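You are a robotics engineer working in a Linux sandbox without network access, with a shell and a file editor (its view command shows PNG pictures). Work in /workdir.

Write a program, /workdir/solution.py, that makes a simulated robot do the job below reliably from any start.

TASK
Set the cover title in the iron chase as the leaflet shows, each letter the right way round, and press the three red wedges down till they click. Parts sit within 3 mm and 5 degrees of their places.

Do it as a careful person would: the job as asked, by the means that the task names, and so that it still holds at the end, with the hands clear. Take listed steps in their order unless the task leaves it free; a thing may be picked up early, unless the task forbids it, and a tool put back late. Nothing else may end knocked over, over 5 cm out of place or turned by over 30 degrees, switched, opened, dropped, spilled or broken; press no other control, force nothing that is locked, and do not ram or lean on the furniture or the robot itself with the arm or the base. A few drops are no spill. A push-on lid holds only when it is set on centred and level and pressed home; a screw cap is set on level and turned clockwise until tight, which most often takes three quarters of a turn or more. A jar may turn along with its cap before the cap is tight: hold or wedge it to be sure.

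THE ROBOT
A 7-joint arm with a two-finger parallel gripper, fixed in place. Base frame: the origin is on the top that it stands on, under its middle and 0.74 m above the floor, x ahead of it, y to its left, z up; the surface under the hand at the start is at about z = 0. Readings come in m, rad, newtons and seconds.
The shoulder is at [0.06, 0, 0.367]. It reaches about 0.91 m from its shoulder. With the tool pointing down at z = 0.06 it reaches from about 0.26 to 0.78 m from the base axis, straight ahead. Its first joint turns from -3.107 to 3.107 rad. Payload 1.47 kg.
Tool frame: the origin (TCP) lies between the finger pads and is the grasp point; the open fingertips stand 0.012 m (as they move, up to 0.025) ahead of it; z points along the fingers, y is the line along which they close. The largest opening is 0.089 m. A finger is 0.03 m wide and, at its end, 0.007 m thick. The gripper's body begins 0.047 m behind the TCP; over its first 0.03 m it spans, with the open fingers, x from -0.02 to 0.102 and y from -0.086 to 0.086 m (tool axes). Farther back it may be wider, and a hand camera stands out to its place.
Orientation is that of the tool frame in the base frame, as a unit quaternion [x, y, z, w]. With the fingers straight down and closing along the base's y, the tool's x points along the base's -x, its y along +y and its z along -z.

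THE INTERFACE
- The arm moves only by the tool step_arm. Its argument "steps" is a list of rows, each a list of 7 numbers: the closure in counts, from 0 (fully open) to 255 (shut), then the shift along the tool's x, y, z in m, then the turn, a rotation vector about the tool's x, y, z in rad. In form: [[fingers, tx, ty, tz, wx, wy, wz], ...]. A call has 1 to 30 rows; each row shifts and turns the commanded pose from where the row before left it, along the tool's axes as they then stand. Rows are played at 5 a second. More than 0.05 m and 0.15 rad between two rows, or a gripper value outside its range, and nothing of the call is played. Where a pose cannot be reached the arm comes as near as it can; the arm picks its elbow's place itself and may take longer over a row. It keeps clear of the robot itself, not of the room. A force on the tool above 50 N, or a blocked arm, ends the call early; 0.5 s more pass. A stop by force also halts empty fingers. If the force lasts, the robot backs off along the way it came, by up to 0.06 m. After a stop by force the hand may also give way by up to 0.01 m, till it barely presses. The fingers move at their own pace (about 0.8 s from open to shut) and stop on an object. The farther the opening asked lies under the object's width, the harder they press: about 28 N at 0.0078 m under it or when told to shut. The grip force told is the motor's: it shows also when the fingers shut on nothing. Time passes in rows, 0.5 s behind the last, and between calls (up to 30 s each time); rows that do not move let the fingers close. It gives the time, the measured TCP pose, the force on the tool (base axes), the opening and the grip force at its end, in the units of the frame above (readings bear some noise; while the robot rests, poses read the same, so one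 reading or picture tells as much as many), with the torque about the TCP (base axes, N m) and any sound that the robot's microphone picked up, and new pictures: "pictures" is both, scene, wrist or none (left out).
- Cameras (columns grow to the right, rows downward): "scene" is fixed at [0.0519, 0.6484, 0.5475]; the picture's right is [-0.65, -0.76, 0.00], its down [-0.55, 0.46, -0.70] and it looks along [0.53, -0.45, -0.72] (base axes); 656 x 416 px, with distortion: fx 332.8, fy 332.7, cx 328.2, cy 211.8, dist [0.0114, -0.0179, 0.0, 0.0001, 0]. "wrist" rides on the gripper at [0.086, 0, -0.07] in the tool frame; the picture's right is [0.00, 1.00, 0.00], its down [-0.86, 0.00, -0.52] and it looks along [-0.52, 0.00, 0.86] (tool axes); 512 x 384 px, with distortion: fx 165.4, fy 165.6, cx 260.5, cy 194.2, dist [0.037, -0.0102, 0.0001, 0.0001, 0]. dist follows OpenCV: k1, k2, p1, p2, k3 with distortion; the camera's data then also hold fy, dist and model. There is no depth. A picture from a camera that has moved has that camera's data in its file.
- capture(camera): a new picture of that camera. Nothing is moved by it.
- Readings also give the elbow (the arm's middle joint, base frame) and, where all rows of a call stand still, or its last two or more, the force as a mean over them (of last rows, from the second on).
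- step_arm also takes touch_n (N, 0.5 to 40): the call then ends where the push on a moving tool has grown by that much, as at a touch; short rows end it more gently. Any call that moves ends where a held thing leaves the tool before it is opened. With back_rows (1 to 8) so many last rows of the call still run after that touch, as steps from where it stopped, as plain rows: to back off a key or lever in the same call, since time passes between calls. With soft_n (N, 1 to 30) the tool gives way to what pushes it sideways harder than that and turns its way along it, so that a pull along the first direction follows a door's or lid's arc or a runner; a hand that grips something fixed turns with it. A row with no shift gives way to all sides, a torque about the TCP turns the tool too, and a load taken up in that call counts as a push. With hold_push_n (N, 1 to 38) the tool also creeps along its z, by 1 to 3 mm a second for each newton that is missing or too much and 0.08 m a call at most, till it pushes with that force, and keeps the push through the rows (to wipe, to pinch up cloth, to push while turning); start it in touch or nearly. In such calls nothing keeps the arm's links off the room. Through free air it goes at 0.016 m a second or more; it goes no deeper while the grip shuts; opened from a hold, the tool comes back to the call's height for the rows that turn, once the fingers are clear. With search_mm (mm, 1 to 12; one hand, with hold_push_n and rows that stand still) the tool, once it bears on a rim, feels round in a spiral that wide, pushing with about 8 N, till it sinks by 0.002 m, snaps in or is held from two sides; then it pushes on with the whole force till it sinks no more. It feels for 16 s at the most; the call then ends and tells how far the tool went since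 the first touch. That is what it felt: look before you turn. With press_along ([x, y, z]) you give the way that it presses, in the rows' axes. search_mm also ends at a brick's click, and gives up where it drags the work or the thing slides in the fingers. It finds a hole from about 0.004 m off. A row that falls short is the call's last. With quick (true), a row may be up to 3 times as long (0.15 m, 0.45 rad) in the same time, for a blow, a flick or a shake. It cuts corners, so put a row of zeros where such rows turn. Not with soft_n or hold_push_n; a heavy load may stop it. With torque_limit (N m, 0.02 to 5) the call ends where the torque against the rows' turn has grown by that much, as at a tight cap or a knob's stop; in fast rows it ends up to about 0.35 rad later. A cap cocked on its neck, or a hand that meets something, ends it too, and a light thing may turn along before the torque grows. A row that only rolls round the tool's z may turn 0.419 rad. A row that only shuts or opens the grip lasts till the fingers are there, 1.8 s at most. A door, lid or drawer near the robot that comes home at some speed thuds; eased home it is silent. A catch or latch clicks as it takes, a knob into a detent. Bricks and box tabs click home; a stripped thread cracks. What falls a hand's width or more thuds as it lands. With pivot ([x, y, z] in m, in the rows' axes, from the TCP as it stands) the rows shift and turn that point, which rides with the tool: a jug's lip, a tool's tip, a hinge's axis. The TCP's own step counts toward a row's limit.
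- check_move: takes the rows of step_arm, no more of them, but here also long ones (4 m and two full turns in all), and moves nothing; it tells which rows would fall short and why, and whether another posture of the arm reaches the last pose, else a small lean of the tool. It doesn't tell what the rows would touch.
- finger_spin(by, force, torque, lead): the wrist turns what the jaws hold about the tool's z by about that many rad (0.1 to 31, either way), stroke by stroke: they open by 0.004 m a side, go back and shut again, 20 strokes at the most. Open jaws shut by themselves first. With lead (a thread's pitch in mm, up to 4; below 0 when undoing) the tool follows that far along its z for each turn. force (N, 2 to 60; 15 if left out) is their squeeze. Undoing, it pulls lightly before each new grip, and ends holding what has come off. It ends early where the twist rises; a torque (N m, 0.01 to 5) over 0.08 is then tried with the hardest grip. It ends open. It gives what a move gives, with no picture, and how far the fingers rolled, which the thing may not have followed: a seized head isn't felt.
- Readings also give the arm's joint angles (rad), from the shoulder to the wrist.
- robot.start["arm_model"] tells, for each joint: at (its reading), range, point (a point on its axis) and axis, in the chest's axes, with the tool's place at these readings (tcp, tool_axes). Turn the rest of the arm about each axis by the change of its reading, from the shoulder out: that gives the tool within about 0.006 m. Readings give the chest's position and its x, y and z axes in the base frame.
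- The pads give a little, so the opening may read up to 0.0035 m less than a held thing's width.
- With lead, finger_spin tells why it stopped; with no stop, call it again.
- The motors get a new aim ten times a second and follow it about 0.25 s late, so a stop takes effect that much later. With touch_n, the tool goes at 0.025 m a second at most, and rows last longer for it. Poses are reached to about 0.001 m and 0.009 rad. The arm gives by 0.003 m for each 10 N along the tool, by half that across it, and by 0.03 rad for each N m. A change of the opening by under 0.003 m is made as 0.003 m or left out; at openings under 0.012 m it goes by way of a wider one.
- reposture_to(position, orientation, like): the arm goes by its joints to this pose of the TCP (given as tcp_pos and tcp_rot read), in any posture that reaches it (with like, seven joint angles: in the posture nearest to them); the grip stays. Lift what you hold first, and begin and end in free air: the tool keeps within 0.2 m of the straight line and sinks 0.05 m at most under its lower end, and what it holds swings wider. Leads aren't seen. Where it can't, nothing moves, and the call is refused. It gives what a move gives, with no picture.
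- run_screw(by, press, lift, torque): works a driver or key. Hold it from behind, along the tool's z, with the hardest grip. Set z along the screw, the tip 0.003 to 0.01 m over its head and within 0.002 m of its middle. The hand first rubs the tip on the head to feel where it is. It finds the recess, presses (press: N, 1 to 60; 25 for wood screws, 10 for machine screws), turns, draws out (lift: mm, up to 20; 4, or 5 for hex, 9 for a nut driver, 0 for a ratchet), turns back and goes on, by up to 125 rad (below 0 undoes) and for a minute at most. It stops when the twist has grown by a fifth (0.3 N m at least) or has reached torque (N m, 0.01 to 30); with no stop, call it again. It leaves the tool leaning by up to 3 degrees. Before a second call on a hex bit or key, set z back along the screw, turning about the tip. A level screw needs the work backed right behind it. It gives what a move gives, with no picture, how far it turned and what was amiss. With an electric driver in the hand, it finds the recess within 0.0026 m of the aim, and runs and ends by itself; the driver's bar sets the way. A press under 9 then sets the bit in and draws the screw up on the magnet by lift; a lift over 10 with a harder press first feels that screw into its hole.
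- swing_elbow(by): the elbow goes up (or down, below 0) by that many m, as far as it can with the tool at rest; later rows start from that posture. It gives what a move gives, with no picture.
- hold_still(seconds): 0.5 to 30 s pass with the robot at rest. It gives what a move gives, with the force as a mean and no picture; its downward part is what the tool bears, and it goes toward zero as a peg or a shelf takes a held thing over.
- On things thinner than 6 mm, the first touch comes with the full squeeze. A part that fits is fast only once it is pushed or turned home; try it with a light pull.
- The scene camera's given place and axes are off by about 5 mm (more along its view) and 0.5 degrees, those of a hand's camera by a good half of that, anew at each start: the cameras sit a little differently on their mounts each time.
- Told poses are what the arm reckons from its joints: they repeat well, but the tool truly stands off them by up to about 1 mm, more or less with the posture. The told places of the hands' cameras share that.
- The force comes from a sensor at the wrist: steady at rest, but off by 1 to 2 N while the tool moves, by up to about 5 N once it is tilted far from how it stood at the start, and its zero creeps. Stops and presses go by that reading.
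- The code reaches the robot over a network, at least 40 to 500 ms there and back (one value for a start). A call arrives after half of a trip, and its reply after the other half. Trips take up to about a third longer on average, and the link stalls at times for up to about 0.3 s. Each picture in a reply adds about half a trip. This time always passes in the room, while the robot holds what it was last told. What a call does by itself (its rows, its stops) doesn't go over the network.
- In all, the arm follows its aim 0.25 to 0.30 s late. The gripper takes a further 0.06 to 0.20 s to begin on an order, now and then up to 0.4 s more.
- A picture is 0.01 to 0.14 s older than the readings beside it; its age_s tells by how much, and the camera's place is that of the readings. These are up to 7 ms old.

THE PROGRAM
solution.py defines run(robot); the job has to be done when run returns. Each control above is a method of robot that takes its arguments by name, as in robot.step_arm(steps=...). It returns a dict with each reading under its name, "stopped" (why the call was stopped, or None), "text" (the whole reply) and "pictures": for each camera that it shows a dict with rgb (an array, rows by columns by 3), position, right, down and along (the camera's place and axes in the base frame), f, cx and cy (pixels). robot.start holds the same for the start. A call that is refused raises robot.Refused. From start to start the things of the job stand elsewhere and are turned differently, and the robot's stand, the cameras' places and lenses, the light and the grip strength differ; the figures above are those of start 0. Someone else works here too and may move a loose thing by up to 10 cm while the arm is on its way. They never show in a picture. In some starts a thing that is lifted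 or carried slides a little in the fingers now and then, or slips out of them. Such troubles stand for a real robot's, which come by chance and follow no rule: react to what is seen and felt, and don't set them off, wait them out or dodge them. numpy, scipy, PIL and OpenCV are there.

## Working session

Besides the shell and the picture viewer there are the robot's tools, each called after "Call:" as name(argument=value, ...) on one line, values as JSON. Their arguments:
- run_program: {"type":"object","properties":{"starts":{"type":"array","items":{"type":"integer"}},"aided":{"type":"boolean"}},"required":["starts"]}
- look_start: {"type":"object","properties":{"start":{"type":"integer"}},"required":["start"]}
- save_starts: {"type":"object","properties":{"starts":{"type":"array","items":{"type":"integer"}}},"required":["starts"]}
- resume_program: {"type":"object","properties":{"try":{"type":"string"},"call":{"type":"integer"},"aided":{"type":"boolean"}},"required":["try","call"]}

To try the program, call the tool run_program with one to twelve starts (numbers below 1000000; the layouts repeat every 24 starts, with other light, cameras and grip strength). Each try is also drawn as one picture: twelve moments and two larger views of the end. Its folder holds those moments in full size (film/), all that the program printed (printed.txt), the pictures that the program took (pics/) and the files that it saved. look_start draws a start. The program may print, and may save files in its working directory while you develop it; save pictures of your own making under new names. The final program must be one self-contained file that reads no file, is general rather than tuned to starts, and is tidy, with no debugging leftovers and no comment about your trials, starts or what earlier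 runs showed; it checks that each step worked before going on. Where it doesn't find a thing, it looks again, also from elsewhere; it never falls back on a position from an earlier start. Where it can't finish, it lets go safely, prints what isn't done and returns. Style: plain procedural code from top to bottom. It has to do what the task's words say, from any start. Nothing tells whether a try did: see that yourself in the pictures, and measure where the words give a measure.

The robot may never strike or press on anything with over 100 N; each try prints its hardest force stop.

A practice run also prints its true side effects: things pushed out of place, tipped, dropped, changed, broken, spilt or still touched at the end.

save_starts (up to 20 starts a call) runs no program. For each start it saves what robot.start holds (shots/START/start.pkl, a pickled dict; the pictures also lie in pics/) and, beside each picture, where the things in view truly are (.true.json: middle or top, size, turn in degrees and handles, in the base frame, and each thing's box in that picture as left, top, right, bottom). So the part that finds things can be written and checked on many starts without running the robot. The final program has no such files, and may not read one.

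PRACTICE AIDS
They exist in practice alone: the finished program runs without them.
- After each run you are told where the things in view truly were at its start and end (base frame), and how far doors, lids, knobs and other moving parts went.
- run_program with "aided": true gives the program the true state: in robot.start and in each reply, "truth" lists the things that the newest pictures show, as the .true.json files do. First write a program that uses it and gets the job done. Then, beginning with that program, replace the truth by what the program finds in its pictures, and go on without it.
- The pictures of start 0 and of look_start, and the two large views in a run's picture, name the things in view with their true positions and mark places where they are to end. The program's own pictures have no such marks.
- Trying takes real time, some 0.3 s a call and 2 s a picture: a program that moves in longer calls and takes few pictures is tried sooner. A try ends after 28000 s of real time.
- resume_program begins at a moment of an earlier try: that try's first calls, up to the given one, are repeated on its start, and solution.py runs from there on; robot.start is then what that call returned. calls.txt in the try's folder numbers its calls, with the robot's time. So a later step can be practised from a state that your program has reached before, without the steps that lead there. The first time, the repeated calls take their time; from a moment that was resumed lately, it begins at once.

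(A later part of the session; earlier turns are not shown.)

Call:
run_program(starts=[352,353,354,355,356,357,358,359])

```text
start 352: the program ran to its end; ended at 1906 s after 816 calls; force stops 0; side effects: none; picture: runs/058_start352/film.png
truly, at the start (base frame, m): iron chase middle [0.383, 0.057, 0.014], turned -87.0 degrees; letter n block middle [0.205, 0.116, 0.018], turned 106.0 degrees; letter e block middle [0.369, 0.289, 0.018], turned 142.0 degrees; letter d block middle [0.052, 0.302, 0.018], turned 114.0 degrees; letter r block middle [0.261, 0.255, 0.018], turned 30.0 degrees; letter a block middle [0.18, 0.335, 0.018], turned 156.0 degrees; letter g block middle [0.234, 0.381, 0.018], turned -122.0 degrees; flower block middle [0.144, 0.427, 0.018], turned -165.0 degrees; letter y block middle [0.223, 0.489, 0.012], turned 57.0 degrees; letter r block middle [0.163, 0.139, 0.018], turned -73.0 degrees; letter a block middle [0.067, 0.395, 0.018], turned 60.0 degrees; letter i block middle [0.173, 0.047, 0.018], turned -12.0 degrees; letter d block middle [0.231, 0.292, 0.018], turned -139.0 degrees; flower block middle [0.19, -0.001, 0.007], turned -40.0 degrees; long bar middle [0.535, -0.035, 0.015], turned -137.0 degrees; long bar middle [0.487, -0.148, 0.015], turned -27.0 degrees
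truly, at the end (base frame, m): iron chase middle [0.383, 0.058, 0.014], turned -87.0 degrees; letter n block middle [0.408, 0.131, 0.021], turned 93.0 degrees; letter e block middle [0.409, 0.111, 0.021], turned -87.0 degrees; letter d block middle [0.375, 0.036, 0.021], turned -87.0 degrees; letter r block middle [0.411, 0.069, 0.021], turned -87.0 degrees; letter a block middle [0.412, 0.047, 0.021], turned -87.0 degrees; letter g block middle [0.414, 0.024, 0.021], turned -87.0 degrees; flower block middle [0.37, 0.132, 0.021], turned -87.0 degrees; letter y block middle [0.371, 0.114, 0.021], turned -87.0 degrees; letter r block middle [0.372, 0.092, 0.021], turned -87.0 degrees; letter a block middle [0.373, 0.07, 0.021], turned -87.0 degrees; letter i block middle [0.374, 0.052, 0.021], turned 93.0 degrees; letter d block middle [0.41, 0.091, 0.021], turned -87.0 degrees; flower block middle [0.376, 0.018, 0.021], turned 93.0 degrees; long bar middle [0.433, 0.078, 0.018], turned -87.0 degrees; long bar middle [0.351, 0.074, 0.018], turned -87.0 degrees
Looking again: the letter I is not where it was.
Looking again: the letter I is not where it was.
The title is set and the wedges have clicked.

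start 353: the program ran to its end; ended at 1677 s after 713 calls; force stops 0; side effects: none; picture: runs/058_start353/film.png
truly, at the start (base frame, m): iron chase middle [0.378, 0.083, 0.014], turned -35.0 degrees; letter n block middle [0.675, 0.309, 0.018], turned 171.0 degrees; letter e block middle [0.607, -0.027, 0.018], turned -22.0 degrees; letter d block middle [0.495, -0.116, 0.018], turned -26.0 degrees; letter r block middle [0.556, 0.25, 0.018], turned 81.0 degrees; letter a block middle [0.608, 0.402, 0.017], turned 79.0 degrees; letter g block middle [0.793, 0.186, 0.018], turned -8.0 degrees; flower block middle [0.7, 0.08, 0.018], turned 132.0 degrees; letter y block middle [0.398, -0.129, 0.018], turned -121.0 degrees; letter r block middle [0.458, 0.185, 0.018], turned -162.0 degrees; letter a block middle [0.545, -0.055, 0.018], turned 64.0 degrees; letter i block middle [0.764, 0.062, 0.006], turned -73.0 degrees; letter d block middle [0.686, 0.194, 0.018], turned 118.0 degrees; flower block middle [0.723, 0.039, 0.016], turned 73.0 degrees; long bar middle [0.304, -0.381, 0.008], turned 45.0 degrees; long bar middle [0.262, -0.221, 0.015], turned 24.0 degrees
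truly, at the end (base frame, m): iron chase middle [0.379, 0.083, 0.014], turned -35.0 degrees; letter n block middle [0.336, 0.148, 0.021], turned 145.0 degrees; letter e block middle [0.353, 0.136, 0.021], turned -35.0 degrees; letter d block middle [0.37, 0.125, 0.021], turned -35.0 degrees; letter r block middle [0.345, 0.096, 0.021], turned -35.0 degrees; letter a block middle [0.363, 0.083, 0.021], turned -35.0 degrees; letter g block middle [0.424, 0.086, 0.021], turned -35.0 degrees; flower block middle [0.312, 0.119, 0.021], turned 145.0 degrees; letter y block middle [0.327, 0.108, 0.021], turned -35.0 degrees; letter r block middle [0.387, 0.112, 0.021], turned -35.0 degrees; letter a block middle [0.406, 0.099, 0.021], turned -35.0 degrees; letter i block middle [0.377, 0.073, 0.021], turned -35.0 degrees; letter d block middle [0.391, 0.063, 0.021], turned -35.0 degrees; flower block middle [0.406, 0.053, 0.021], turned -35.0 degrees; long bar middle [0.346, 0.067, 0.018], turned 145.0 degrees; long bar middle [0.394, 0.135, 0.018], turned -35.0 degrees
Looking again: the letter E is not in the grip as it should be.
The title is set and the wedges have clicked.

start 354: the program ran to its end; ended at 1771 s after 666 calls; force stops 0; side effects: none; picture: runs/058_start354/film.png
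truly, at the start (base frame, m): iron chase middle [0.37, -0.073, 0.014], turned 133.0 degrees; letter n block middle [0.664, 0.11, 0.018], turned 121.0 degrees; letter e block middle [0.547, 0.063, 0.018], turned -109.0 degrees; letter d block middle [0.544, -0.089, 0.018], turned -121.0 degrees; letter r block middle [0.725, 0.344, 0.011], turned -140.0 degrees; letter a block middle [0.631, 0.348, 0.018], turned 62.0 degrees; letter g block middle [0.669, 0.39, 0.015], turned -72.0 degrees; flower block middle [0.751, 0.25, 0.018], turned 120.0 degrees; letter y block middle [0.585, 0.127, 0.018], turned 123.0 degrees; letter r block middle [0.646, 0.25, 0.018], turned 110.0 degrees; letter a block middle [0.323, 0.097, 0.018], turned 50.0 degrees; letter i block middle [0.418, 0.179, 0.018], turned -134.0 degrees; letter d block middle [0.752, 0.102, 0.018], turned -81.0 degrees; flower block middle [0.472, 0.122, 0.018], turned 13.0 degrees; long bar middle [0.16, -0.29, 0.015], turned 168.0 degrees; long bar middle [0.238, -0.243, 0.015], turned -66.0 degrees
truly, at the end (base frame, m): iron chase middle [0.371, -0.073, 0.014], turned 133.0 degrees; letter n block middle [0.399, -0.145, 0.021], turned 133.0 degrees; letter e block middle [0.385, -0.131, 0.021], turned 133.0 degrees; letter d block middle [0.371, -0.116, 0.021], turned 133.0 degrees; letter r block middle [0.401, -0.092, 0.021], turned 133.0 degrees; letter a block middle [0.386, -0.076, 0.021], turned 133.0 degrees; letter g block middle [0.325, -0.067, 0.021], turned 133.0 degrees; flower block middle [0.35, -0.038, 0.021], turned 133.0 degrees; letter y block middle [0.416, -0.108, 0.021], turned 133.0 degrees; letter r block middle [0.356, -0.1, 0.021], turned 133.0 degrees; letter a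 block middle [0.341, -0.083, 0.021], turned 133.0 degrees; letter i block middle [0.374, -0.063, 0.021], turned 133.0 degrees; letter d block middle [0.363, -0.051, 0.021], turned 133.0 degrees; flower block middle [0.429, -0.122, 0.021], turned -47.0 degrees; long bar middle [0.406, -0.064, 0.018], turned 133.0 degrees; long bar middle [0.345, -0.121, 0.018], turned -47.0 degrees
Looking again: a flower block is not where it was.
The title is set and the wedges have clicked.

start 355: the program ran to its end; ended at 1448 s after 638 calls; force stops 0; side effects: none; picture: runs/058_start355/film.png
truly, at the start (base frame, m): iron chase middle [0.34, -0.3, 0.014], turned -180.0 degrees; letter n block middle [0.577, -0.386, 0.018], turned 174.0 degrees; letter e block middle [0.658, -0.405, 0.018], turned 11.0 degrees; letter d block middle [0.561, -0.32, 0.018], turned -106.0 degrees; letter r block middle [0.457, -0.176, 0.018], turned -157.0 degrees; letter a block middle [0.392, -0.162, 0.018], turned -73.0 degrees; letter g block middle [0.75, -0.342, 0.018], turned -139.0 degrees; flower block middle [0.304, -0.464, 0.018], turned 55.0 degrees; letter y block middle [0.667, -0.475, 0.018], turned -65.0 degrees; letter r block middle [0.749, -0.186, 0.018], turned -173.0 degrees; letter a block middle [0.697, -0.361, 0.018], turned 90.0 degrees; letter i block middle [0.592, -0.478, 0.018], turned 131.0 degrees; letter d block middle [0.66, -0.147, 0.016], turned 19.0 degrees; flower block middle [0.708, -0.282, 0.018], turned -141.0 degrees; long bar middle [-0.09, -0.418, 0.015], turned 108.0 degrees; long bar middle [0.022, -0.468, 0.015], turned 88.0 degrees
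truly, at the end (base frame, m): iron chase middle [0.341, -0.301, 0.014], turned -180.0 degrees; letter n block middle [0.412, -0.329, 0.021], turned -180.0 degrees; letter e block middle [0.392, -0.329, 0.021], turned -180.0 degrees; letter d block middle [0.372, -0.329, 0.021], turned -180.0 degrees; letter r block middle [0.35, -0.329, 0.021], turned -180.0 degrees; letter a block middle [0.328, -0.329, 0.021], turned -180.0 degrees; letter g block middle [0.305, -0.33, 0.021], turned -180.0 degrees; flower block middle [0.415, -0.291, 0.021], turned 0.0 degrees; letter y block middle [0.397, -0.291, 0.021], turned -180.0 degrees; letter r block middle [0.375, -0.291, 0.021], turned -180.0 degrees; letter a block middle [0.353, -0.291, 0.021], turned -180.0 degrees; letter i block middle [0.335, -0.291, 0.021], turned -180.0 degrees; letter d block middle [0.319, -0.291, 0.021], turned -180.0 degrees; flower block middle [0.301, -0.291, 0.021], turned -180.0 degrees; long bar middle [0.358, -0.269, 0.018], turned -180.0 degrees; long bar middle [0.358, -0.352, 0.018], turned -180.0 degrees
Looking again: stopped in row 8: the held thing left the tool; the commanded pose is now the measured one.
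Looking again: the held thing left the tool; the commanded pose is now the measured one.
The title is set and the wedges have clicked.

start 356: the program ran to its end; ended at 1425 s after 555 calls; force stops 0; side effects: none; picture: runs/058_start356/film.png
truly, at the start (base frame, m): iron chase middle [0.3, 0.29, 0.014], turned -90.0 degrees; letter n block middle [0.156, 0.626, 0.018], turned 69.0 degrees; letter e block middle [0.168, 0.327, 0.018], turned 18.0 degrees; letter d block middle [0.412, 0.456, 0.018], turned -175.0 degrees; letter r block middle [0.344, 0.511, 0.018], turned -12.0 degrees; letter a block middle [0.459, 0.291, 0.018], turned -69.0 degrees; letter g block middle [0.33, 0.629, 0.018], turned -173.0 degrees; flower block middle [0.431, 0.203, 0.018], turned -116.0 degrees; letter y block middle [0.415, 0.597, 0.018], turned 62.0 degrees; letter r block middle [0.278, 0.471, 0.018], turned 62.0 degrees; letter a block middle [0.145, 0.438, 0.015], turned 121.0 degrees; letter i block middle [0.43, 0.403, 0.018], turned 127.0 degrees; letter d block middle [0.139, 0.526, 0.012], turned -5.0 degrees; flower block middle [0.197, 0.443, 0.018], turned -111.0 degrees; long bar middle [0.386, -0.024, 0.015], turned 172.0 degrees; long bar middle [0.31, 0.07, 0.015], turned -92.0 degrees
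truly, at the end (base frame, m): iron chase middle [0.301, 0.29, 0.014], turned -90.0 degrees; letter n block middle [0.329, 0.362, 0.021], turned 90.0 degrees; letter e block middle [0.329, 0.342, 0.021], turned -90.0 degrees; letter d block middle [0.329, 0.322, 0.021], turned -90.0 degrees; letter r block middle [0.291, 0.325, 0.021], turned -90.0 degrees; letter a block middle [0.329, 0.277, 0.021], turned -90.0 degrees; letter g block middle [0.329, 0.255, 0.021], turned -90.0 degrees; flower block middle [0.291, 0.365, 0.021], turned -90.0 degrees; letter y block middle [0.291, 0.347, 0.021], turned -90.0 degrees; letter r block middle [0.329, 0.3, 0.021], turned -90.0 degrees; letter a block middle [0.291, 0.303, 0.021], turned -90.0 degrees; letter i block middle [0.291, 0.285, 0.021], turned 90.0 degrees; letter d block middle [0.291, 0.269, 0.021], turned -90.0 degrees; flower block middle [0.291, 0.251, 0.021], turned -90.0 degrees; long bar middle [0.269, 0.308, 0.018], turned -90.0 degrees; long bar middle [0.352, 0.308, 0.018], turned -90.0 degrees
The title is set and the wedges have clicked.

start 357: the program ran to its end; ended at 1324 s after 570 calls; force stops 0; side effects: none; picture: runs/058_start357/film.png
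truly, at the start (base frame, m): iron chase middle [0.368, -0.04, 0.014], turned -136.0 degrees; letter n block middle [0.514, -0.035, 0.018], turned 128.0 degrees; letter e block middle [0.49, -0.126, 0.018], turned -174.0 degrees; letter d block middle [0.613, 0.094, 0.018], turned 110.0 degrees; letter r block middle [0.466, 0.27, 0.015], turned 139.0 degrees; letter a block middle [0.554, 0.05, 0.018], turned -146.0 degrees; letter g block middle [0.44, 0.133, 0.018], turned 16.0 degrees; flower block middle [0.405, -0.201, 0.018], turned -158.0 degrees; letter y block middle [0.554, -0.064, 0.018], turned -149.0 degrees; letter r block middle [0.452, 0.222, 0.018], turned 135.0 degrees; letter a block middle [0.539, 0.286, 0.018], turned 11.0 degrees; letter i block middle [0.527, 0.213, 0.018], turned 107.0 degrees; letter d block middle [0.62, 0.308, 0.018], turned 28.0 degrees; flower block middle [0.706, 0.242, 0.018], turned -87.0 degrees; long bar middle [0.257, -0.421, 0.014], turned -176.0 degrees; long bar middle [0.218, -0.201, 0.015], turned -137.0 degrees
truly, at the end (base frame, m): iron chase middle [0.369, -0.04, 0.014], turned -136.0 degrees; letter n block middle [0.44, -0.01, 0.021], turned 44.0 degrees; letter e block middle [0.426, -0.024, 0.021], turned -136.0 degrees; letter d block middle [0.411, -0.039, 0.021], turned -136.0 degrees; letter r block middle [0.387, -0.009, 0.021], turned -136.0 degrees; letter a block middle [0.38, -0.069, 0.021], turned -136.0 degrees; letter g block middle [0.363, -0.085, 0.021], turned -136.0 degrees; flower block middle [0.416, 0.019, 0.021], turned -136.0 degrees; letter y block middle [0.403, 0.006, 0.021], turned -136.0 degrees; letter r block middle [0.396, -0.054, 0.021], turned -136.0 degrees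; letter a block middle [0.371, -0.025, 0.021], turned -136.0 degrees; letter i block middle [0.359, -0.037, 0.021], turned 44.0 degrees; letter d block middle [0.347, -0.048, 0.021], turned -136.0 degrees; flower block middle [0.334, -0.061, 0.021], turned -136.0 degrees; long bar middle [0.359, -0.005, 0.018], turned -136.0 degrees; long bar middle [0.417, -0.064, 0.018], turned 44.0 degrees
The title is set and the wedges have clicked.

start 358: the program ran to its end; ended at 651 s after 311 calls; force stops 0; side effects: none; picture: runs/058_start358/film.png
truly, at the start (base frame, m): iron chase middle [0.239, 0.342, 0.014], turned -11.0 degrees; letter n block middle [0.297, 0.5, 0.018], turned -11.0 degrees; letter e block middle [0.168, 0.69, 0.018], turned 105.0 degrees; letter d block middle [0.436, 0.215, 0.018], turned -18.0 degrees; letter r block middle [0.438, 0.713, 0.018], turned 130.0 degrees; letter a block middle [0.219, 0.699, 0.018], turned -99.0 degrees; letter g block middle [0.267, 0.549, 0.018], turned -81.0 degrees; flower block middle [0.464, 0.398, 0.018], turned -109.0 degrees; letter y block middle [0.149, 0.561, 0.016], turned -28.0 degrees; letter r block middle [0.431, 0.524, 0.018], turned 174.0 degrees; letter a block middle [0.271, 0.711, 0.018], turned 78.0 degrees; letter i block middle [0.135, 0.613, 0.006], turned 167.0 degrees; letter d block middle [0.355, 0.545, 0.018], turned -24.0 degrees; flower block middle [0.232, 0.205, 0.018], turned -161.0 degrees; long bar middle [0.34, 0.06, 0.015], turned -54.0 degrees; long bar middle [0.198, 0.116, 0.015], turned 93.0 degrees
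truly, at the end (base frame, m): iron chase middle [0.239, 0.342, 0.014], turned -11.0 degrees; letter n block middle [0.297, 0.5, 0.018], turned -11.0 degrees; letter e block middle [0.168, 0.69, 0.018], turned 105.0 degrees; letter d block middle [0.436, 0.215, 0.018], turned -18.0 degrees; letter r block middle [0.438, 0.713, 0.018], turned 130.0 degrees; letter a block middle [0.219, 0.699, 0.018], turned -99.0 degrees; letter g block middle [0.267, 0.549, 0.018], turned -81.0 degrees; flower block middle [0.464, 0.398, 0.018], turned -109.0 degrees; letter y block middle [0.149, 0.561, 0.016], turned -27.0 degrees; letter r block middle [0.431, 0.524, 0.018], turned 174.0 degrees; letter a block middle [0.271, 0.711, 0.018], turned 78.0 degrees; letter i block middle [0.135, 0.613, 0.006], turned 167.0 degrees; letter d block middle [0.355, 0.545, 0.018], turned -24.0 degrees; flower block middle [0.232, 0.205, 0.018], turned -161.0 degrees; long bar middle [0.34, 0.06, 0.015], turned -54.0 degrees; long bar middle [0.184, 0.07, 0.015], turned 93.0 degrees
Looking again: there is no way to grip the long bar.
Looking again: there is no way to grip the long bar.
Looking again: there is no way to grip the long bar.
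Looking again: there is no way to grip the long bar.
Looking again: there is no way to grip the long bar.
Looking again: there is no way to grip the long bar.
Looking again: there is no way to grip the long bar.
Looking again: there is no way to grip the long bar.
Looking again: there is no way to grip the long bar.
Looking again: there is no way to grip the long bar.
Looking again: there is no way to grip the long bar.
Looking again: there is no way to grip the long bar.
Looking again: there is no way to grip the long bar.
Looking again: there is no way to grip the long bar.
Stopped: the long bar could not be got into its place.
Not done: the long bar is not seen in its place; the letter N is not seen in its place; the letter E is not seen in its place; the letter D is not seen in its place; the letter R is not seen in its place; the letter A is not seen in its place; the letter G is not seen in its place; the thin strip is not seen in its place; a flower block is not seen in its place; the letter Y is not seen in its place; the letter R is not seen in its place; the letter A is not seen in its place; the letter I is not seen in its place; the letter D is not seen in its place; a flower block is not seen in its place; the long bar is not seen in its place; the side bar is not seen in its place; the short wedge is not seen in its place; the short wedge is not seen in its place; the long wedge is not seen in its place.

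start 359: the program ran to its end; ended at 1810 s after 752 calls; force stops 0; side effects: none; picture: runs/058_start359/film.png
truly, at the start (base frame, m): iron chase middle [0.3, 0.34, 0.014], turned -90.0 degrees; letter n block middle [0.434, 0.336, 0.018], turned 52.0 degrees; letter e block middle [0.167, 0.554, 0.018], turned 17.0 degrees; letter d block middle [0.424, 0.622, 0.018], turned 32.0 degrees; letter r block middle [0.379, 0.764, 0.018], turned 16.0 degrees; letter a block middle [0.264, 0.547, 0.018], turned 131.0 degrees; letter g block middle [0.325, 0.742, 0.018], turned 144.0 degrees; flower block middle [0.161, 0.639, 0.018], turned 122.0 degrees; letter y block middle [0.16, 0.684, 0.018], turned -68.0 degrees; letter r block middle [0.306, 0.692, 0.018], turned 70.0 degrees; letter a block middle [0.432, 0.503, 0.018], turned 59.0 degrees; letter i block middle [0.146, 0.752, 0.015], turned 56.0 degrees; letter d block middle [0.464, 0.422, 0.018], turned -97.0 degrees; flower block middle [0.292, 0.214, 0.018], turned 120.0 degrees; long bar middle [0.41, 0.178, 0.015], turned -95.0 degrees; long bar middle [0.149, 0.351, 0.015], turned -152.0 degrees
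truly, at the end (base frame, m): iron chase middle [0.301, 0.341, 0.014], turned -90.0 degrees; letter n block middle [0.329, 0.412, 0.021], turned 90.0 degrees; letter e block middle [0.329, 0.392, 0.021], turned -90.0 degrees; letter d block middle [0.291, 0.319, 0.021], turned -90.0 degrees; letter r block middle [0.291, 0.375, 0.021], turned -90.0 degrees; letter a block middle [0.291, 0.353, 0.021], turned -90.0 degrees; letter g block middle [0.329, 0.305, 0.021], turned -90.0 degrees; flower block middle [0.291, 0.301, 0.021], turned 90.0 degrees; letter y block middle [0.291, 0.397, 0.021], turned -90.0 degrees; letter r block middle [0.329, 0.35, 0.021], turned -90.0 degrees; letter a block middle [0.329, 0.328, 0.021], turned -90.0 degrees; letter i block middle [0.291, 0.335, 0.021], turned 90.0 degrees; letter d block middle [0.329, 0.372, 0.021], turned -90.0 degrees; flower block middle [0.291, 0.415, 0.021], turned 90.0 degrees; long bar middle [0.269, 0.358, 0.018], turned -90.0 degrees; long bar middle [0.352, 0.358, 0.018], turned -90.0 degrees
Looking again: stopped in row 6: the held thing left the tool; the commanded pose is now the measured one.
Looking again: the held thing left the tool; the commanded pose is now the measured one.
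Looking again: stopped in row 8: the held thing left the tool; the commanded pose is now the measured one.
The title is set and the wedges have clicked.
```

```bash
cd /workdir && ls runs/058_start358 && ls runs/058_start358/pics | wc -l && head -60 runs/058_start358/calls.txt | cut -c1-200 && wc -l src/*.py
```

```text
calls.txt
film
film.png
pics
printed.txt
solution.py
256
1 5.2 s reposture_to
2 6.0 s step_arm
3 8.6 s reposture_to
4 9.5 s step_arm
5 12.1 s reposture_to
6 13.0 s step_arm
7 14.7 s reposture_to
8 15.6 s step_arm
9 17.1 s reposture_to
10 18.0 s step_arm
11 19.6 s reposture_to
12 20.5 s step_arm
13 21.9 s reposture_to
14 22.8 s step_arm
15 24.2 s reposture_to
16 25.1 s step_arm
17 26.7 s reposture_to
18 27.6 s step_arm
19 29.1 s reposture_to
20 30.0 s step_arm
21 32.0 s reposture_to
22 32.9 s step_arm
23 34.3 s reposture_to
24 35.2 s step_arm
25 41.0 s reposture_to
26 41.9 s step_arm
27 45.4 s reposture_to
28 46.3 s step_arm
29 49.7 s reposture_to
30 50.6 s step_arm
31 70.1 s reposture_to
32 71.0 s step_arm
33 73.6 s reposture_to
34 74.5 s step_arm
35 77.2 s reposture_to
36 78.1 s step_arm
37 80.8 s reposture_to
38 81.7 s step_arm
39 87.9 s reposture_to
40 88.8 s step_arm
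41 91.5 s reposture_to
42 92.4 s step_arm
43 95.1 s reposture_to
44 96.0 s step_arm
45 98.7 s reposture_to
46 99.5 s step_arm
47 105.9 s reposture_to
48 106.8 s step_arm
49 109.6 s reposture_to
50 110.5 s step_arm
51 113.2 s reposture_to
52 114.0 s step_arm
53 116.8 s reposture_to
54 117.7 s step_arm
55 122.7 s reposture_to
56 125.0 s reposture_to
57 125.9 s step_arm
58 128.6 s reposture_to
59 129.5 s step_arm
60 132.2 s reposture_to
    93 src/00_head.py
    86 src/10_geometry.py
   280 src/20_arm.py
   122 src/25_shapes.py
   205 src/30_sight.py
   330 src/35_find.py
   252 src/40_look.py
   373 src/45_grips.py
   275 src/50_hand.py
   162 src/60_run.py
  2178 total
```

View /workdir/runs/058_start358/film.png

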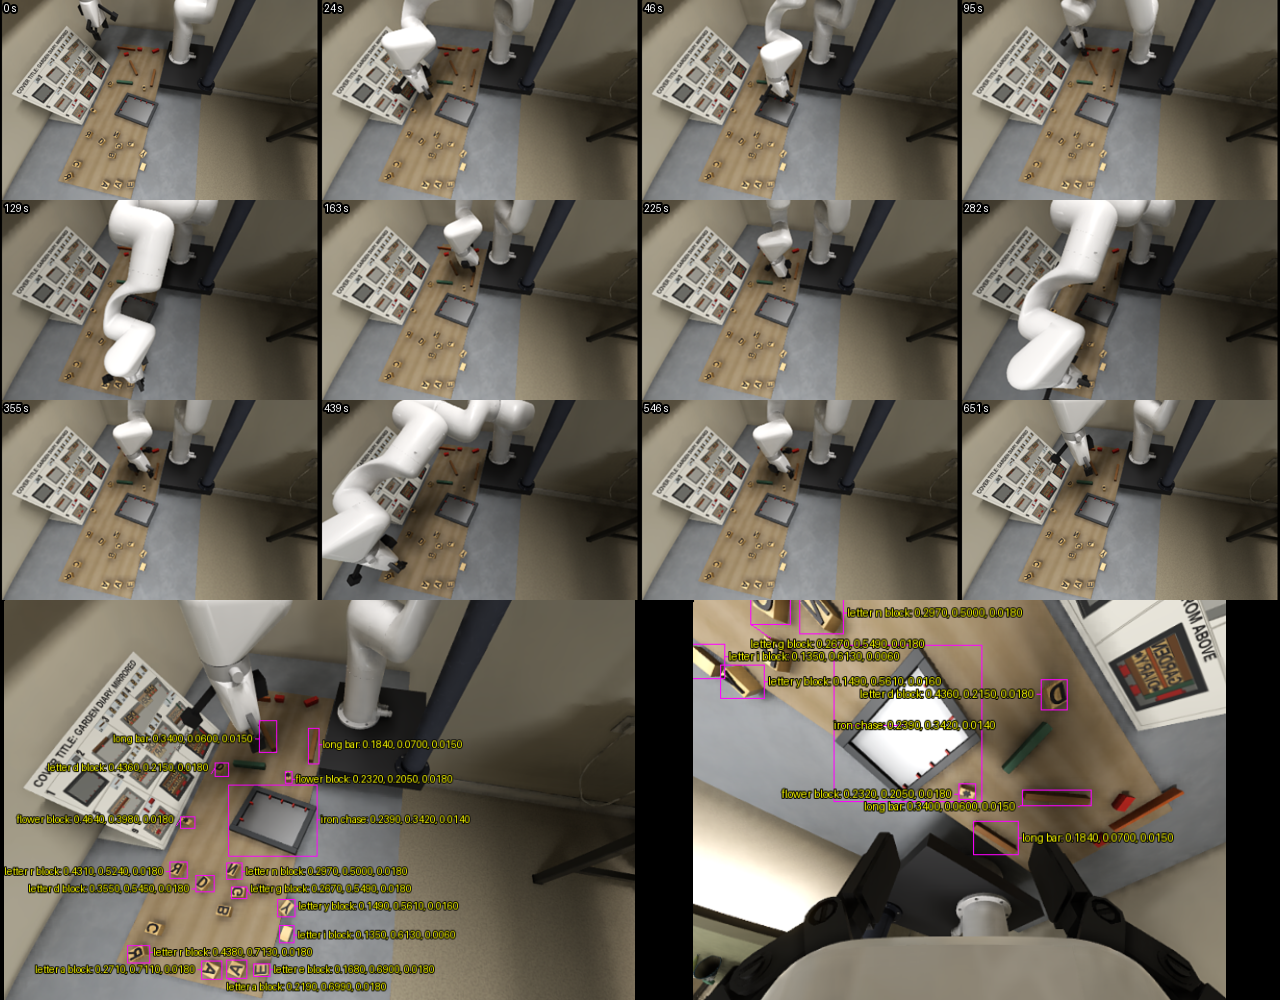

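```bash
cd /workdir && cp -r src tmp/src_ctx12 && cp solution.py tmp/solution_ctx12_clean.py && cat src/00_head.py src/10_geometry.py src/60_run.py
```

```text
"""Set the cover title in the iron chase as the leaflet shows and lock it with the wedges."""
from functools import lru_cache
from itertools import product
from types import SimpleNamespace as Record

import cv2
import numpy as np
from scipy.linalg import block_diag
from scipy.sparse import csr_matrix
from scipy.spatial import ConvexHull
from scipy.spatial.transform import Rotation

MM = 0.001
UP = np.array([0.0, 0.0, 1.0])
FINGERS_DOWN = np.diag([1.0, -1.0, -1.0])

# The robot: first joint's axis, stand, gripper and hand camera.
SHOULDER = np.array([0.06, 0.0])
STAND = (((0.0, 0.048, 0.083), (0.278, 0.346, 0.036)),
         ((0.0, 0.0, 0.033), (0.22, 0.22, 0.066)),
         ((0.06, 0.0, 0.25), (0.125, 0.125, 0.30)))
WIDE = 0.089
FINGER_WIDTH, FINGER_THICKNESS = 0.030, 0.007
TIP_BY_OPENING = ((0, 0.008, 0.019, 0.037, 0.054, 0.072, 0.089),
                  (0.0241, 0.0247, 0.0249, 0.0243, 0.0218, 0.0181, 0.0118))
CAMERA = np.array([0.086, 0.0, -0.07])
HAND_ROW = 305
WRIST_TURN = 2.6
CARRY_HEIGHT, DROOP = 0.082, 0.3

# The bench.
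MAT = np.array([0.90, 0.329, 0.006])
LEAFLET = np.array([0.42, 0.30])
LEAFLET_SLOPE, LEAFLET_FOOT = np.radians(60), 0.18
WALLS = (((0.0, 0.56, 0.5), (2.0, 0.4, 1.2)), ((0.85, 0.0, 0.5), (0.4, 2.0, 1.2)))
CLUTTER = np.array([3.0, 3.0, 0.066])
CELL = 0.002

# The chase: its outside, the bed between its walls, and the ribs that guide the wedges.
CHASE = np.array([0.194, 0.147, 0.015])
BED = np.array([0.1637, 0.1171, 0.012])
LEFTWARDS, UPWARDS = np.array([-1.0, 0.0, 0.0]), np.array([0.0, 1.0, 0.0])
CHASE_LEVEL, CHASE_MATCH = 0.0135, 0.45
RIB = np.array([0.0044, 0.0095])
RIBS = ((-0.071, -0.0538), (-0.0338, -0.0538), (0.0006, -0.0538), (0.0375, -0.0538),
        (0.0772, -0.0182), (0.0772, 0.0364))

# The parts, in mm. A letter block has its width and the outline of its mirrored face.
BARS = {"long bar": (128.6, 15, 18), "thin strip": (128.6, 8, 18), "side bar": (98, 16, 18)}
WEDGES = {"short wedge": (31.2, 18, 19.6), "long wedge": (49.2, 18, 19.6)}
WEDGE_SHOULDER, WEDGE_TAPER = 0.008, np.array([0.0027, 0.0031])
BLOCK_LENGTH, BLOCK_HEIGHT, RELIEF = 30, 23, 0.003
LETTERS = {
    "A": (23, "10,-12.5 2.4,12.5 -2.4,12.5 -10,-12.5 -5.6,-12.5 -3.6,-6.4 3.6,-6.4 5.6,-12.5|-2.4,-2.3 0,6 2.4,-2.3"),
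    "B": (21, "9,-12.5 9,12.5 -2,12.5 -6,11 -8,6.5 -7,3 -4.5,0.6 -8,-2 -9,-6 -7,-10.7 -2,-12.5"
              "|5,2.2 -2,2.2 -4,5.3 -2,8.4 5,8.4|5,-8.4 -2.6,-8.4 -4.8,-5 -2.6,-1.9 5,-1.9"),
    "C": (22, "-9.4,-6 -6.5,-10.6 -3.3,-12.3 0,-12.8 4.3,-11.7 7.8,-8.3 9.7,-3.3 9.7,3.3 7.8,8.3 4.3,11.7 0,12.8 "
              "-3.3,12.3 -6.5,10.6 -9.2,6.5 -5.3,4.8 -2.8,7.7 0,8.7 3,7.5 5,4 5.6,0 5,-4 3,-7.5 0,-8.7 "
              "-2.8,-7.7 -5.5,-4.4"),
    "D": (21, "9.2,-12.5 9.2,12.5 0.5,12.5 -3.6,11.6 -6.9,8.6 -8.8,3.4 -8.8,-3.4 -6.9,-8.6 -3.6,-11.6 0.5,-12.5"
              "|5,-8.4 1,-8.4 -2.2,-7 -4.1,-3.8 -4.6,0 -4.1,3.8 -2.2,7 1,8.4 5,8.4"),
    "E": (20, "8.5,-12.5 8.5,12.5 -7.8,12.5 -7.8,8.4 4.3,8.4 4.3,2.2 -6.8,2.2 -6.8,-1.9 4.3,-1.9 4.3,-8.4 "
              "-8.3,-8.4 -8.3,-12.5"),
    "G": (22, "-9.6,0.8 -9.6,-8 -4.8,-11.8 0,-12.8 4.3,-11.7 7.8,-8.3 9.7,-3.3 9.7,3.3 7.8,8.3 4.3,11.7 0,12.8 "
              "-3.3,12.3 -6.5,10.6 -8.8,6.8 -5,5 -2.8,7.7 0,8.7 3,7.5 5,4 5.6,0 5,-4 3,-7.5 0,-8.7 -3,-8.1 "
              "-5.6,-6 -5.6,-3.1 -0.8,-3.1 -0.8,0.8"),
    "I": (12, "2.1,-12.5 2.1,12.5 -2.1,12.5 -2.1,-12.5"),
    "N": (20, "-9,-12.5 -4.2,-12.5 4.9,5.5 4.9,-12.5 9,-12.5 9,12.5 4.2,12.5 -4.9,-5.5 -4.9,12.5 -9,12.5"),
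    "P": (20, "8.6,-12.5 8.6,12.5 -2,12.5 -5.5,11.5 -7.8,9.2 -8.7,5 -7.8,0.6 -5.5,-2 -2,-3.2 4.4,-3.2 4.4,-12.5"
              "|4.4,0.9 -1.8,0.9 -3.8,2.2 -4.5,4.7 -3.8,7.2 -1.8,8.4 4.4,8.4"),
    "R": (22, "9.4,-12.5 9.4,12.5 -2,12.5 -5.5,11.5 -7.8,9.2 -8.6,5.5 -7.8,2 -4.2,-1.7 -9.3,-12.5 -4.6,-12.5 "
              "0.4,-3.2 5.2,-3.2 5.2,-12.5|5.2,0.9 -1.5,0.9 -3.5,2.2 -4.2,4.8 -3.5,7.2 -1.5,8.4 5.2,8.4"),
    "Y": (22, "2.1,-12.5 2.1,-2 9.3,12.5 4.6,12.5 0,2.6 -4.6,12.5 -9.3,12.5 -2.1,-2 -2.1,-12.5"),
    "*": (14, "0,8.7 -1.8,7.2 -2.3,4.9 -5.2,5.5 -6.7,4.2 -6.3,2.2 -4.5,0 -6.3,-2.2 -6.7,-4.2 -5.2,-5.5 -2.3,-4.9 "
              "-1.8,-7.2 0,-8.7 1.8,-7.2 2.3,-4.9 5.2,-5.5 6.7,-4.2 6.3,-2.2 4.5,0 6.3,2.2 6.7,4.2 5.2,5.5 "
              "2.3,4.9 1.8,7.2"),
}
SAME_WHEN_TURNED = "IN*"
LEGIBLE = 0.65

# The leaflet's two lines as they stand in the chase, and all that lies on the bench.
LINES = ("NEDRAG", "*YRAID*")
SPARE = "BCP"
STOCK = [*"".join(LINES), *SPARE, *BARS, "long bar", *WEDGES, "short wedge"]

# Ranges of redness and of yellowness, as against the mat.
HUES = {"block": ((-0.2, 0.2), (-0.3, 0.5)), "long bar": ((0.05, 0.42), (-0.1, 0.6)),
        "thin strip": ((0.3, 1.2), (0.05, 1.0)), "side bar": ((-1.2, -0.25), (-0.5, 0.3)),
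        "short wedge": ((0.45, 3.0), (-0.6, 0.1)), "long wedge": ((0.45, 3.0), (-0.6, 0.1))}


class Trouble(Exception):
    """A step did not work out."""


# ---------------------------------------------------------------- geometry

def turn(vector):
    return cv2.Rodrigues(np.asarray(vector, float))[0]


def turn_vector(matrix):
    return Rotation.from_matrix(matrix).as_rotvec()


def pose(position=(0, 0, 0), axes=np.eye(3)):
    frame = np.eye(4)
    frame[:3, :3], frame[:3, 3] = axes, position
    return frame


def flat(x, y, z, yaw=0.0):
    return pose((x, y, z), turn((0, 0, yaw)))


def inverse(frame):
    return pose(-frame[:3, :3].T @ frame[:3, 3], frame[:3, :3].T)


def carry(frame, points):
    return np.asarray(points, float) @ frame[:3, :3].T + frame[:3, 3]


def shifted(frame, vector):
    return pose(frame[:3, 3] + vector, frame[:3, :3])


def turned_about(frame, point, angle):
    return flat(*point, angle) @ shifted(frame, -point)


def wrap(angle):
    return (angle + np.pi) % (2 * np.pi) - np.pi


def yaw_of(vector):
    return np.arctan2(vector[1], vector[0])


def distance(a, b):
    return np.linalg.norm(a[:2, 3] - b[:2, 3])


def bearing(point):
    return yaw_of(point[:2] - SHOULDER)


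def radius(point):
    return np.linalg.norm(point[:2] - SHOULDER)


def tool_axes(heading, lean=(0, 0, 0)):
    """Fingers down and the camera's side towards the heading, then leant over."""
    return turn(lean) @ turn((0, 0, heading)) @ FINGERS_DOWN


def swing(source, target):
    """The shortest turn, as a vector, that brings one direction onto another."""
    axis = np.cross(source, target)
    sine = np.linalg.norm(axis)
    return axis * np.arctan2(sine, np.dot(source, target)) / max(sine, 1e-9)


def heading_and_lean(frame):
    lean = swing(-UP, frame[:3, 2])
    return yaw_of(turn(-lean) @ frame[:3, 0]), lean


def lattice(low, high, spacing):
    """Points on the faces of a box."""
    ticks = [np.linspace(a, b, int(np.ceil(abs(b - a) / spacing)) + 1) for a, b in zip(low, high)]
    points = np.stack(np.meshgrid(*ticks), -1).reshape(-1, 3)
    return points[(np.isclose(points, low) | np.isclose(points, high)).any(1)]


def gap_to_box(points, frame, size):
    """Signed distance of each point from a box."""
    over = np.abs(carry(inverse(frame), points)) - np.asarray(size) / 2
    return np.linalg.norm(np.maximum(over, 0), axis=-1) + np.minimum(over.max(-1), 0)


# ---------------------------------------------------------------- the job

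def begin(robot):
    start, arm = robot.start, robot.start["arm_model"]
    axis = np.array(arm["axis"])
    model = Record(chest=np.array(start["chest position"]), axis=axis / np.linalg.norm(axis, axis=1)[:, None],
                   point=np.array(arm["point"]), at=np.array(arm["at"]), limits=np.array(arm["range"]).T,
                   tool=pose(arm["tcp"], Rotation.from_matrix(np.array(arm["tool_axes"]).T).as_matrix()))
    return Record(robot=robot, model=model, reply=start, tool=tool_pose(start), aim=tool_pose(start), opening=WIDE,
                  mount=np.eye(4), mat=None, leaflet=None, tint=None, chase=None, things=[], slots=lay_out(),
                  held=None, hold=None, doubt=None, clicks=0, misses=0)


def is_set(job, slot):
    thing = part_in(job, slot)
    return thing is not None and lines_up(job, thing, slot) and push_due(job, thing, slot) is None


def loose_part(job, slot):
    """The handiest loose part of the slot's kind; if none turns up, a block that lies so that it can't be read."""
    parts = [thing for thing in job.things if thing.kind == slot.kind and not is_placed(job, thing)]
    if not parts and slot.kind in LETTERS and slot.tries > 3:
        parts = [thing for thing in job.things if is_unread(job, thing)]
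    return min(parts, default=None,
               key=lambda thing: (is_unread(job, thing), turns_to_go(thing), distance(thing.frame, job.chase)))


def advance(job, slot):
    """Take the next step towards filling the slot."""
    identify_all(job)
    if is_set(job, slot):
        return
    thing = part_in(job, slot)
    if thing is not None and stray_part(job) is None:
        bring_home(job, thing, slot, push_due(job, thing, slot))
        look_at_slot(job, slot)
        return
    thing = stray_part(job) or loose_part(job, slot)
    if thing is None:
        survey_again(job)
        return
    views = inspect(job, thing)
    if job.misses >= 2:
        job.misses = 0
        slide(job, thing, way_into_the_open(job, thing))
        look_round(job, thing.frame[:3, 3])
    elif thing.kind != slot.kind or part_in(job, slot) is not None:
        stage(job, thing, views, None)
    elif setting_grip(job, thing, slot) is None:
        stage(job, thing, views, slot)
    else:
        clicks = job.clicks
        set_in(job, thing, views, slot)
        slot.clicked = job.clicks > clicks
        for way in slot.pushes:
            if way_to_go(job, thing, slot, way) > 0.003:
                bring_home(job, thing, slot, way)
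        look_at_slot(job, slot)


def free_hand(job, anywhere):
    """After trouble: put down what is still held, and note where a lost part may lie."""
    take_reply(job, job.robot.hold_still(seconds=0.5), job.aim)
    if job.held is not None and job.reply["opening"] < 0.003:
        job.doubt = job.held.frame[:3, 3]
        forget(job, job.held)
        job.held = None
    rise(job)
    if job.held is not None:
        level = turn(tilt_of(job.held.kind, job.held.frame)) @ job.held.frame[:3, :3]
        place = None if anywhere else putting_place(job, job.held, job.hold, level)
        if place is not None:
            travel(job, place.hover)
        set_down_here(job)


def recover(job):
    """Free the hand and look at the places where something went wrong."""
    first = job.doubt
    for attempt in range(5):
        try:
            free_hand(job, anywhere=attempt > 2)
            if job.doubt is not None:
                look_round(job, job.doubt)
            if first is not None and np.linalg.norm((first - job.doubt)[:2]) > 0.08:
                look_round(job, first)
            break
        except Exception as trouble:
            print(f"Looking again: {trouble}.")
    job.doubt = None
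    if job.held is not None:
        raise Trouble("the hand can't be freed")


def set_form(job):
    """Fill the slots in their order, look the form over, and only then put the wedges in and press them."""
    looks_left = 4
    while True:
        slot = next((slot for slot in job.slots if not is_set(job, slot)), None)
        wedge = next((one for one in job.slots if one.kind in WEDGES and not one.clicked and one.presses < 3), None)
        due = slot or wedge
        if due is None:
            return
        due.tries += 1
        if due.tries > 24:
            raise Trouble(f"{name_of(due.kind)} could not be got into its place")
        job.doubt = None
        try:
            if due.kind in WEDGES and looks_left:
                looks_left -= 1
                check_form(job)
                looks_left = 0
            elif due.tries % 8 == 0:
                survey_again(job)
            elif slot:
                advance(job, slot)
            else:
                press(job, part_in(job, wedge), wedge)
        except Exception as trouble:
            print(f"Looking again: {trouble}.")
            recover(job)


def faults(job):
    """What is not as the leaflet shows it, by a last look at the chase."""
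    shown = [slot for slot, good in read_form(job, look_at_form(job)) if good]
    for slot in job.slots:
        thing = part_in(job, slot)
        if thing is None or not any(slot is one for one in shown):
            yield f"{name_of(slot.kind)} is not seen in its place"
            continue
        miss, angle = np.linalg.norm(miss_of(job, thing, slot), axis=1)
        if miss > 0.003 or angle > np.radians(5):
            yield f"{name_of(slot.kind)} is {miss / MM:.1f} mm and {np.degrees(angle):.0f} degrees off"
        if slot.kind in WEDGES and not slot.clicked:
            yield f"{name_of(slot.kind)} has not clicked"


def withdraw(job):
    """End with the hand empty and well above the bench."""
    if job.held is not None:
        set_down_here(job)
    rise(job)
    travel(job, viewpoint(job, job.mat[:3, 3], 0.32, 0.05), WIDE)


def run(robot):
    job = begin(robot)
    try:
        survey(job)
        set_form(job)
    except Exception as trouble:
        print(f"Stopped: {trouble}.")
    try:
        withdraw(job)
        undone = list(faults(job)) if job.chase is not None else ["no part is set"]
        print(f"Not done: {'; '.join(undone)}." if undone else "The title is set and the wedges have clicked.")
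        withdraw(job)
    except Exception as trouble:
        print(f"The result could not be checked: {trouble}.")
```

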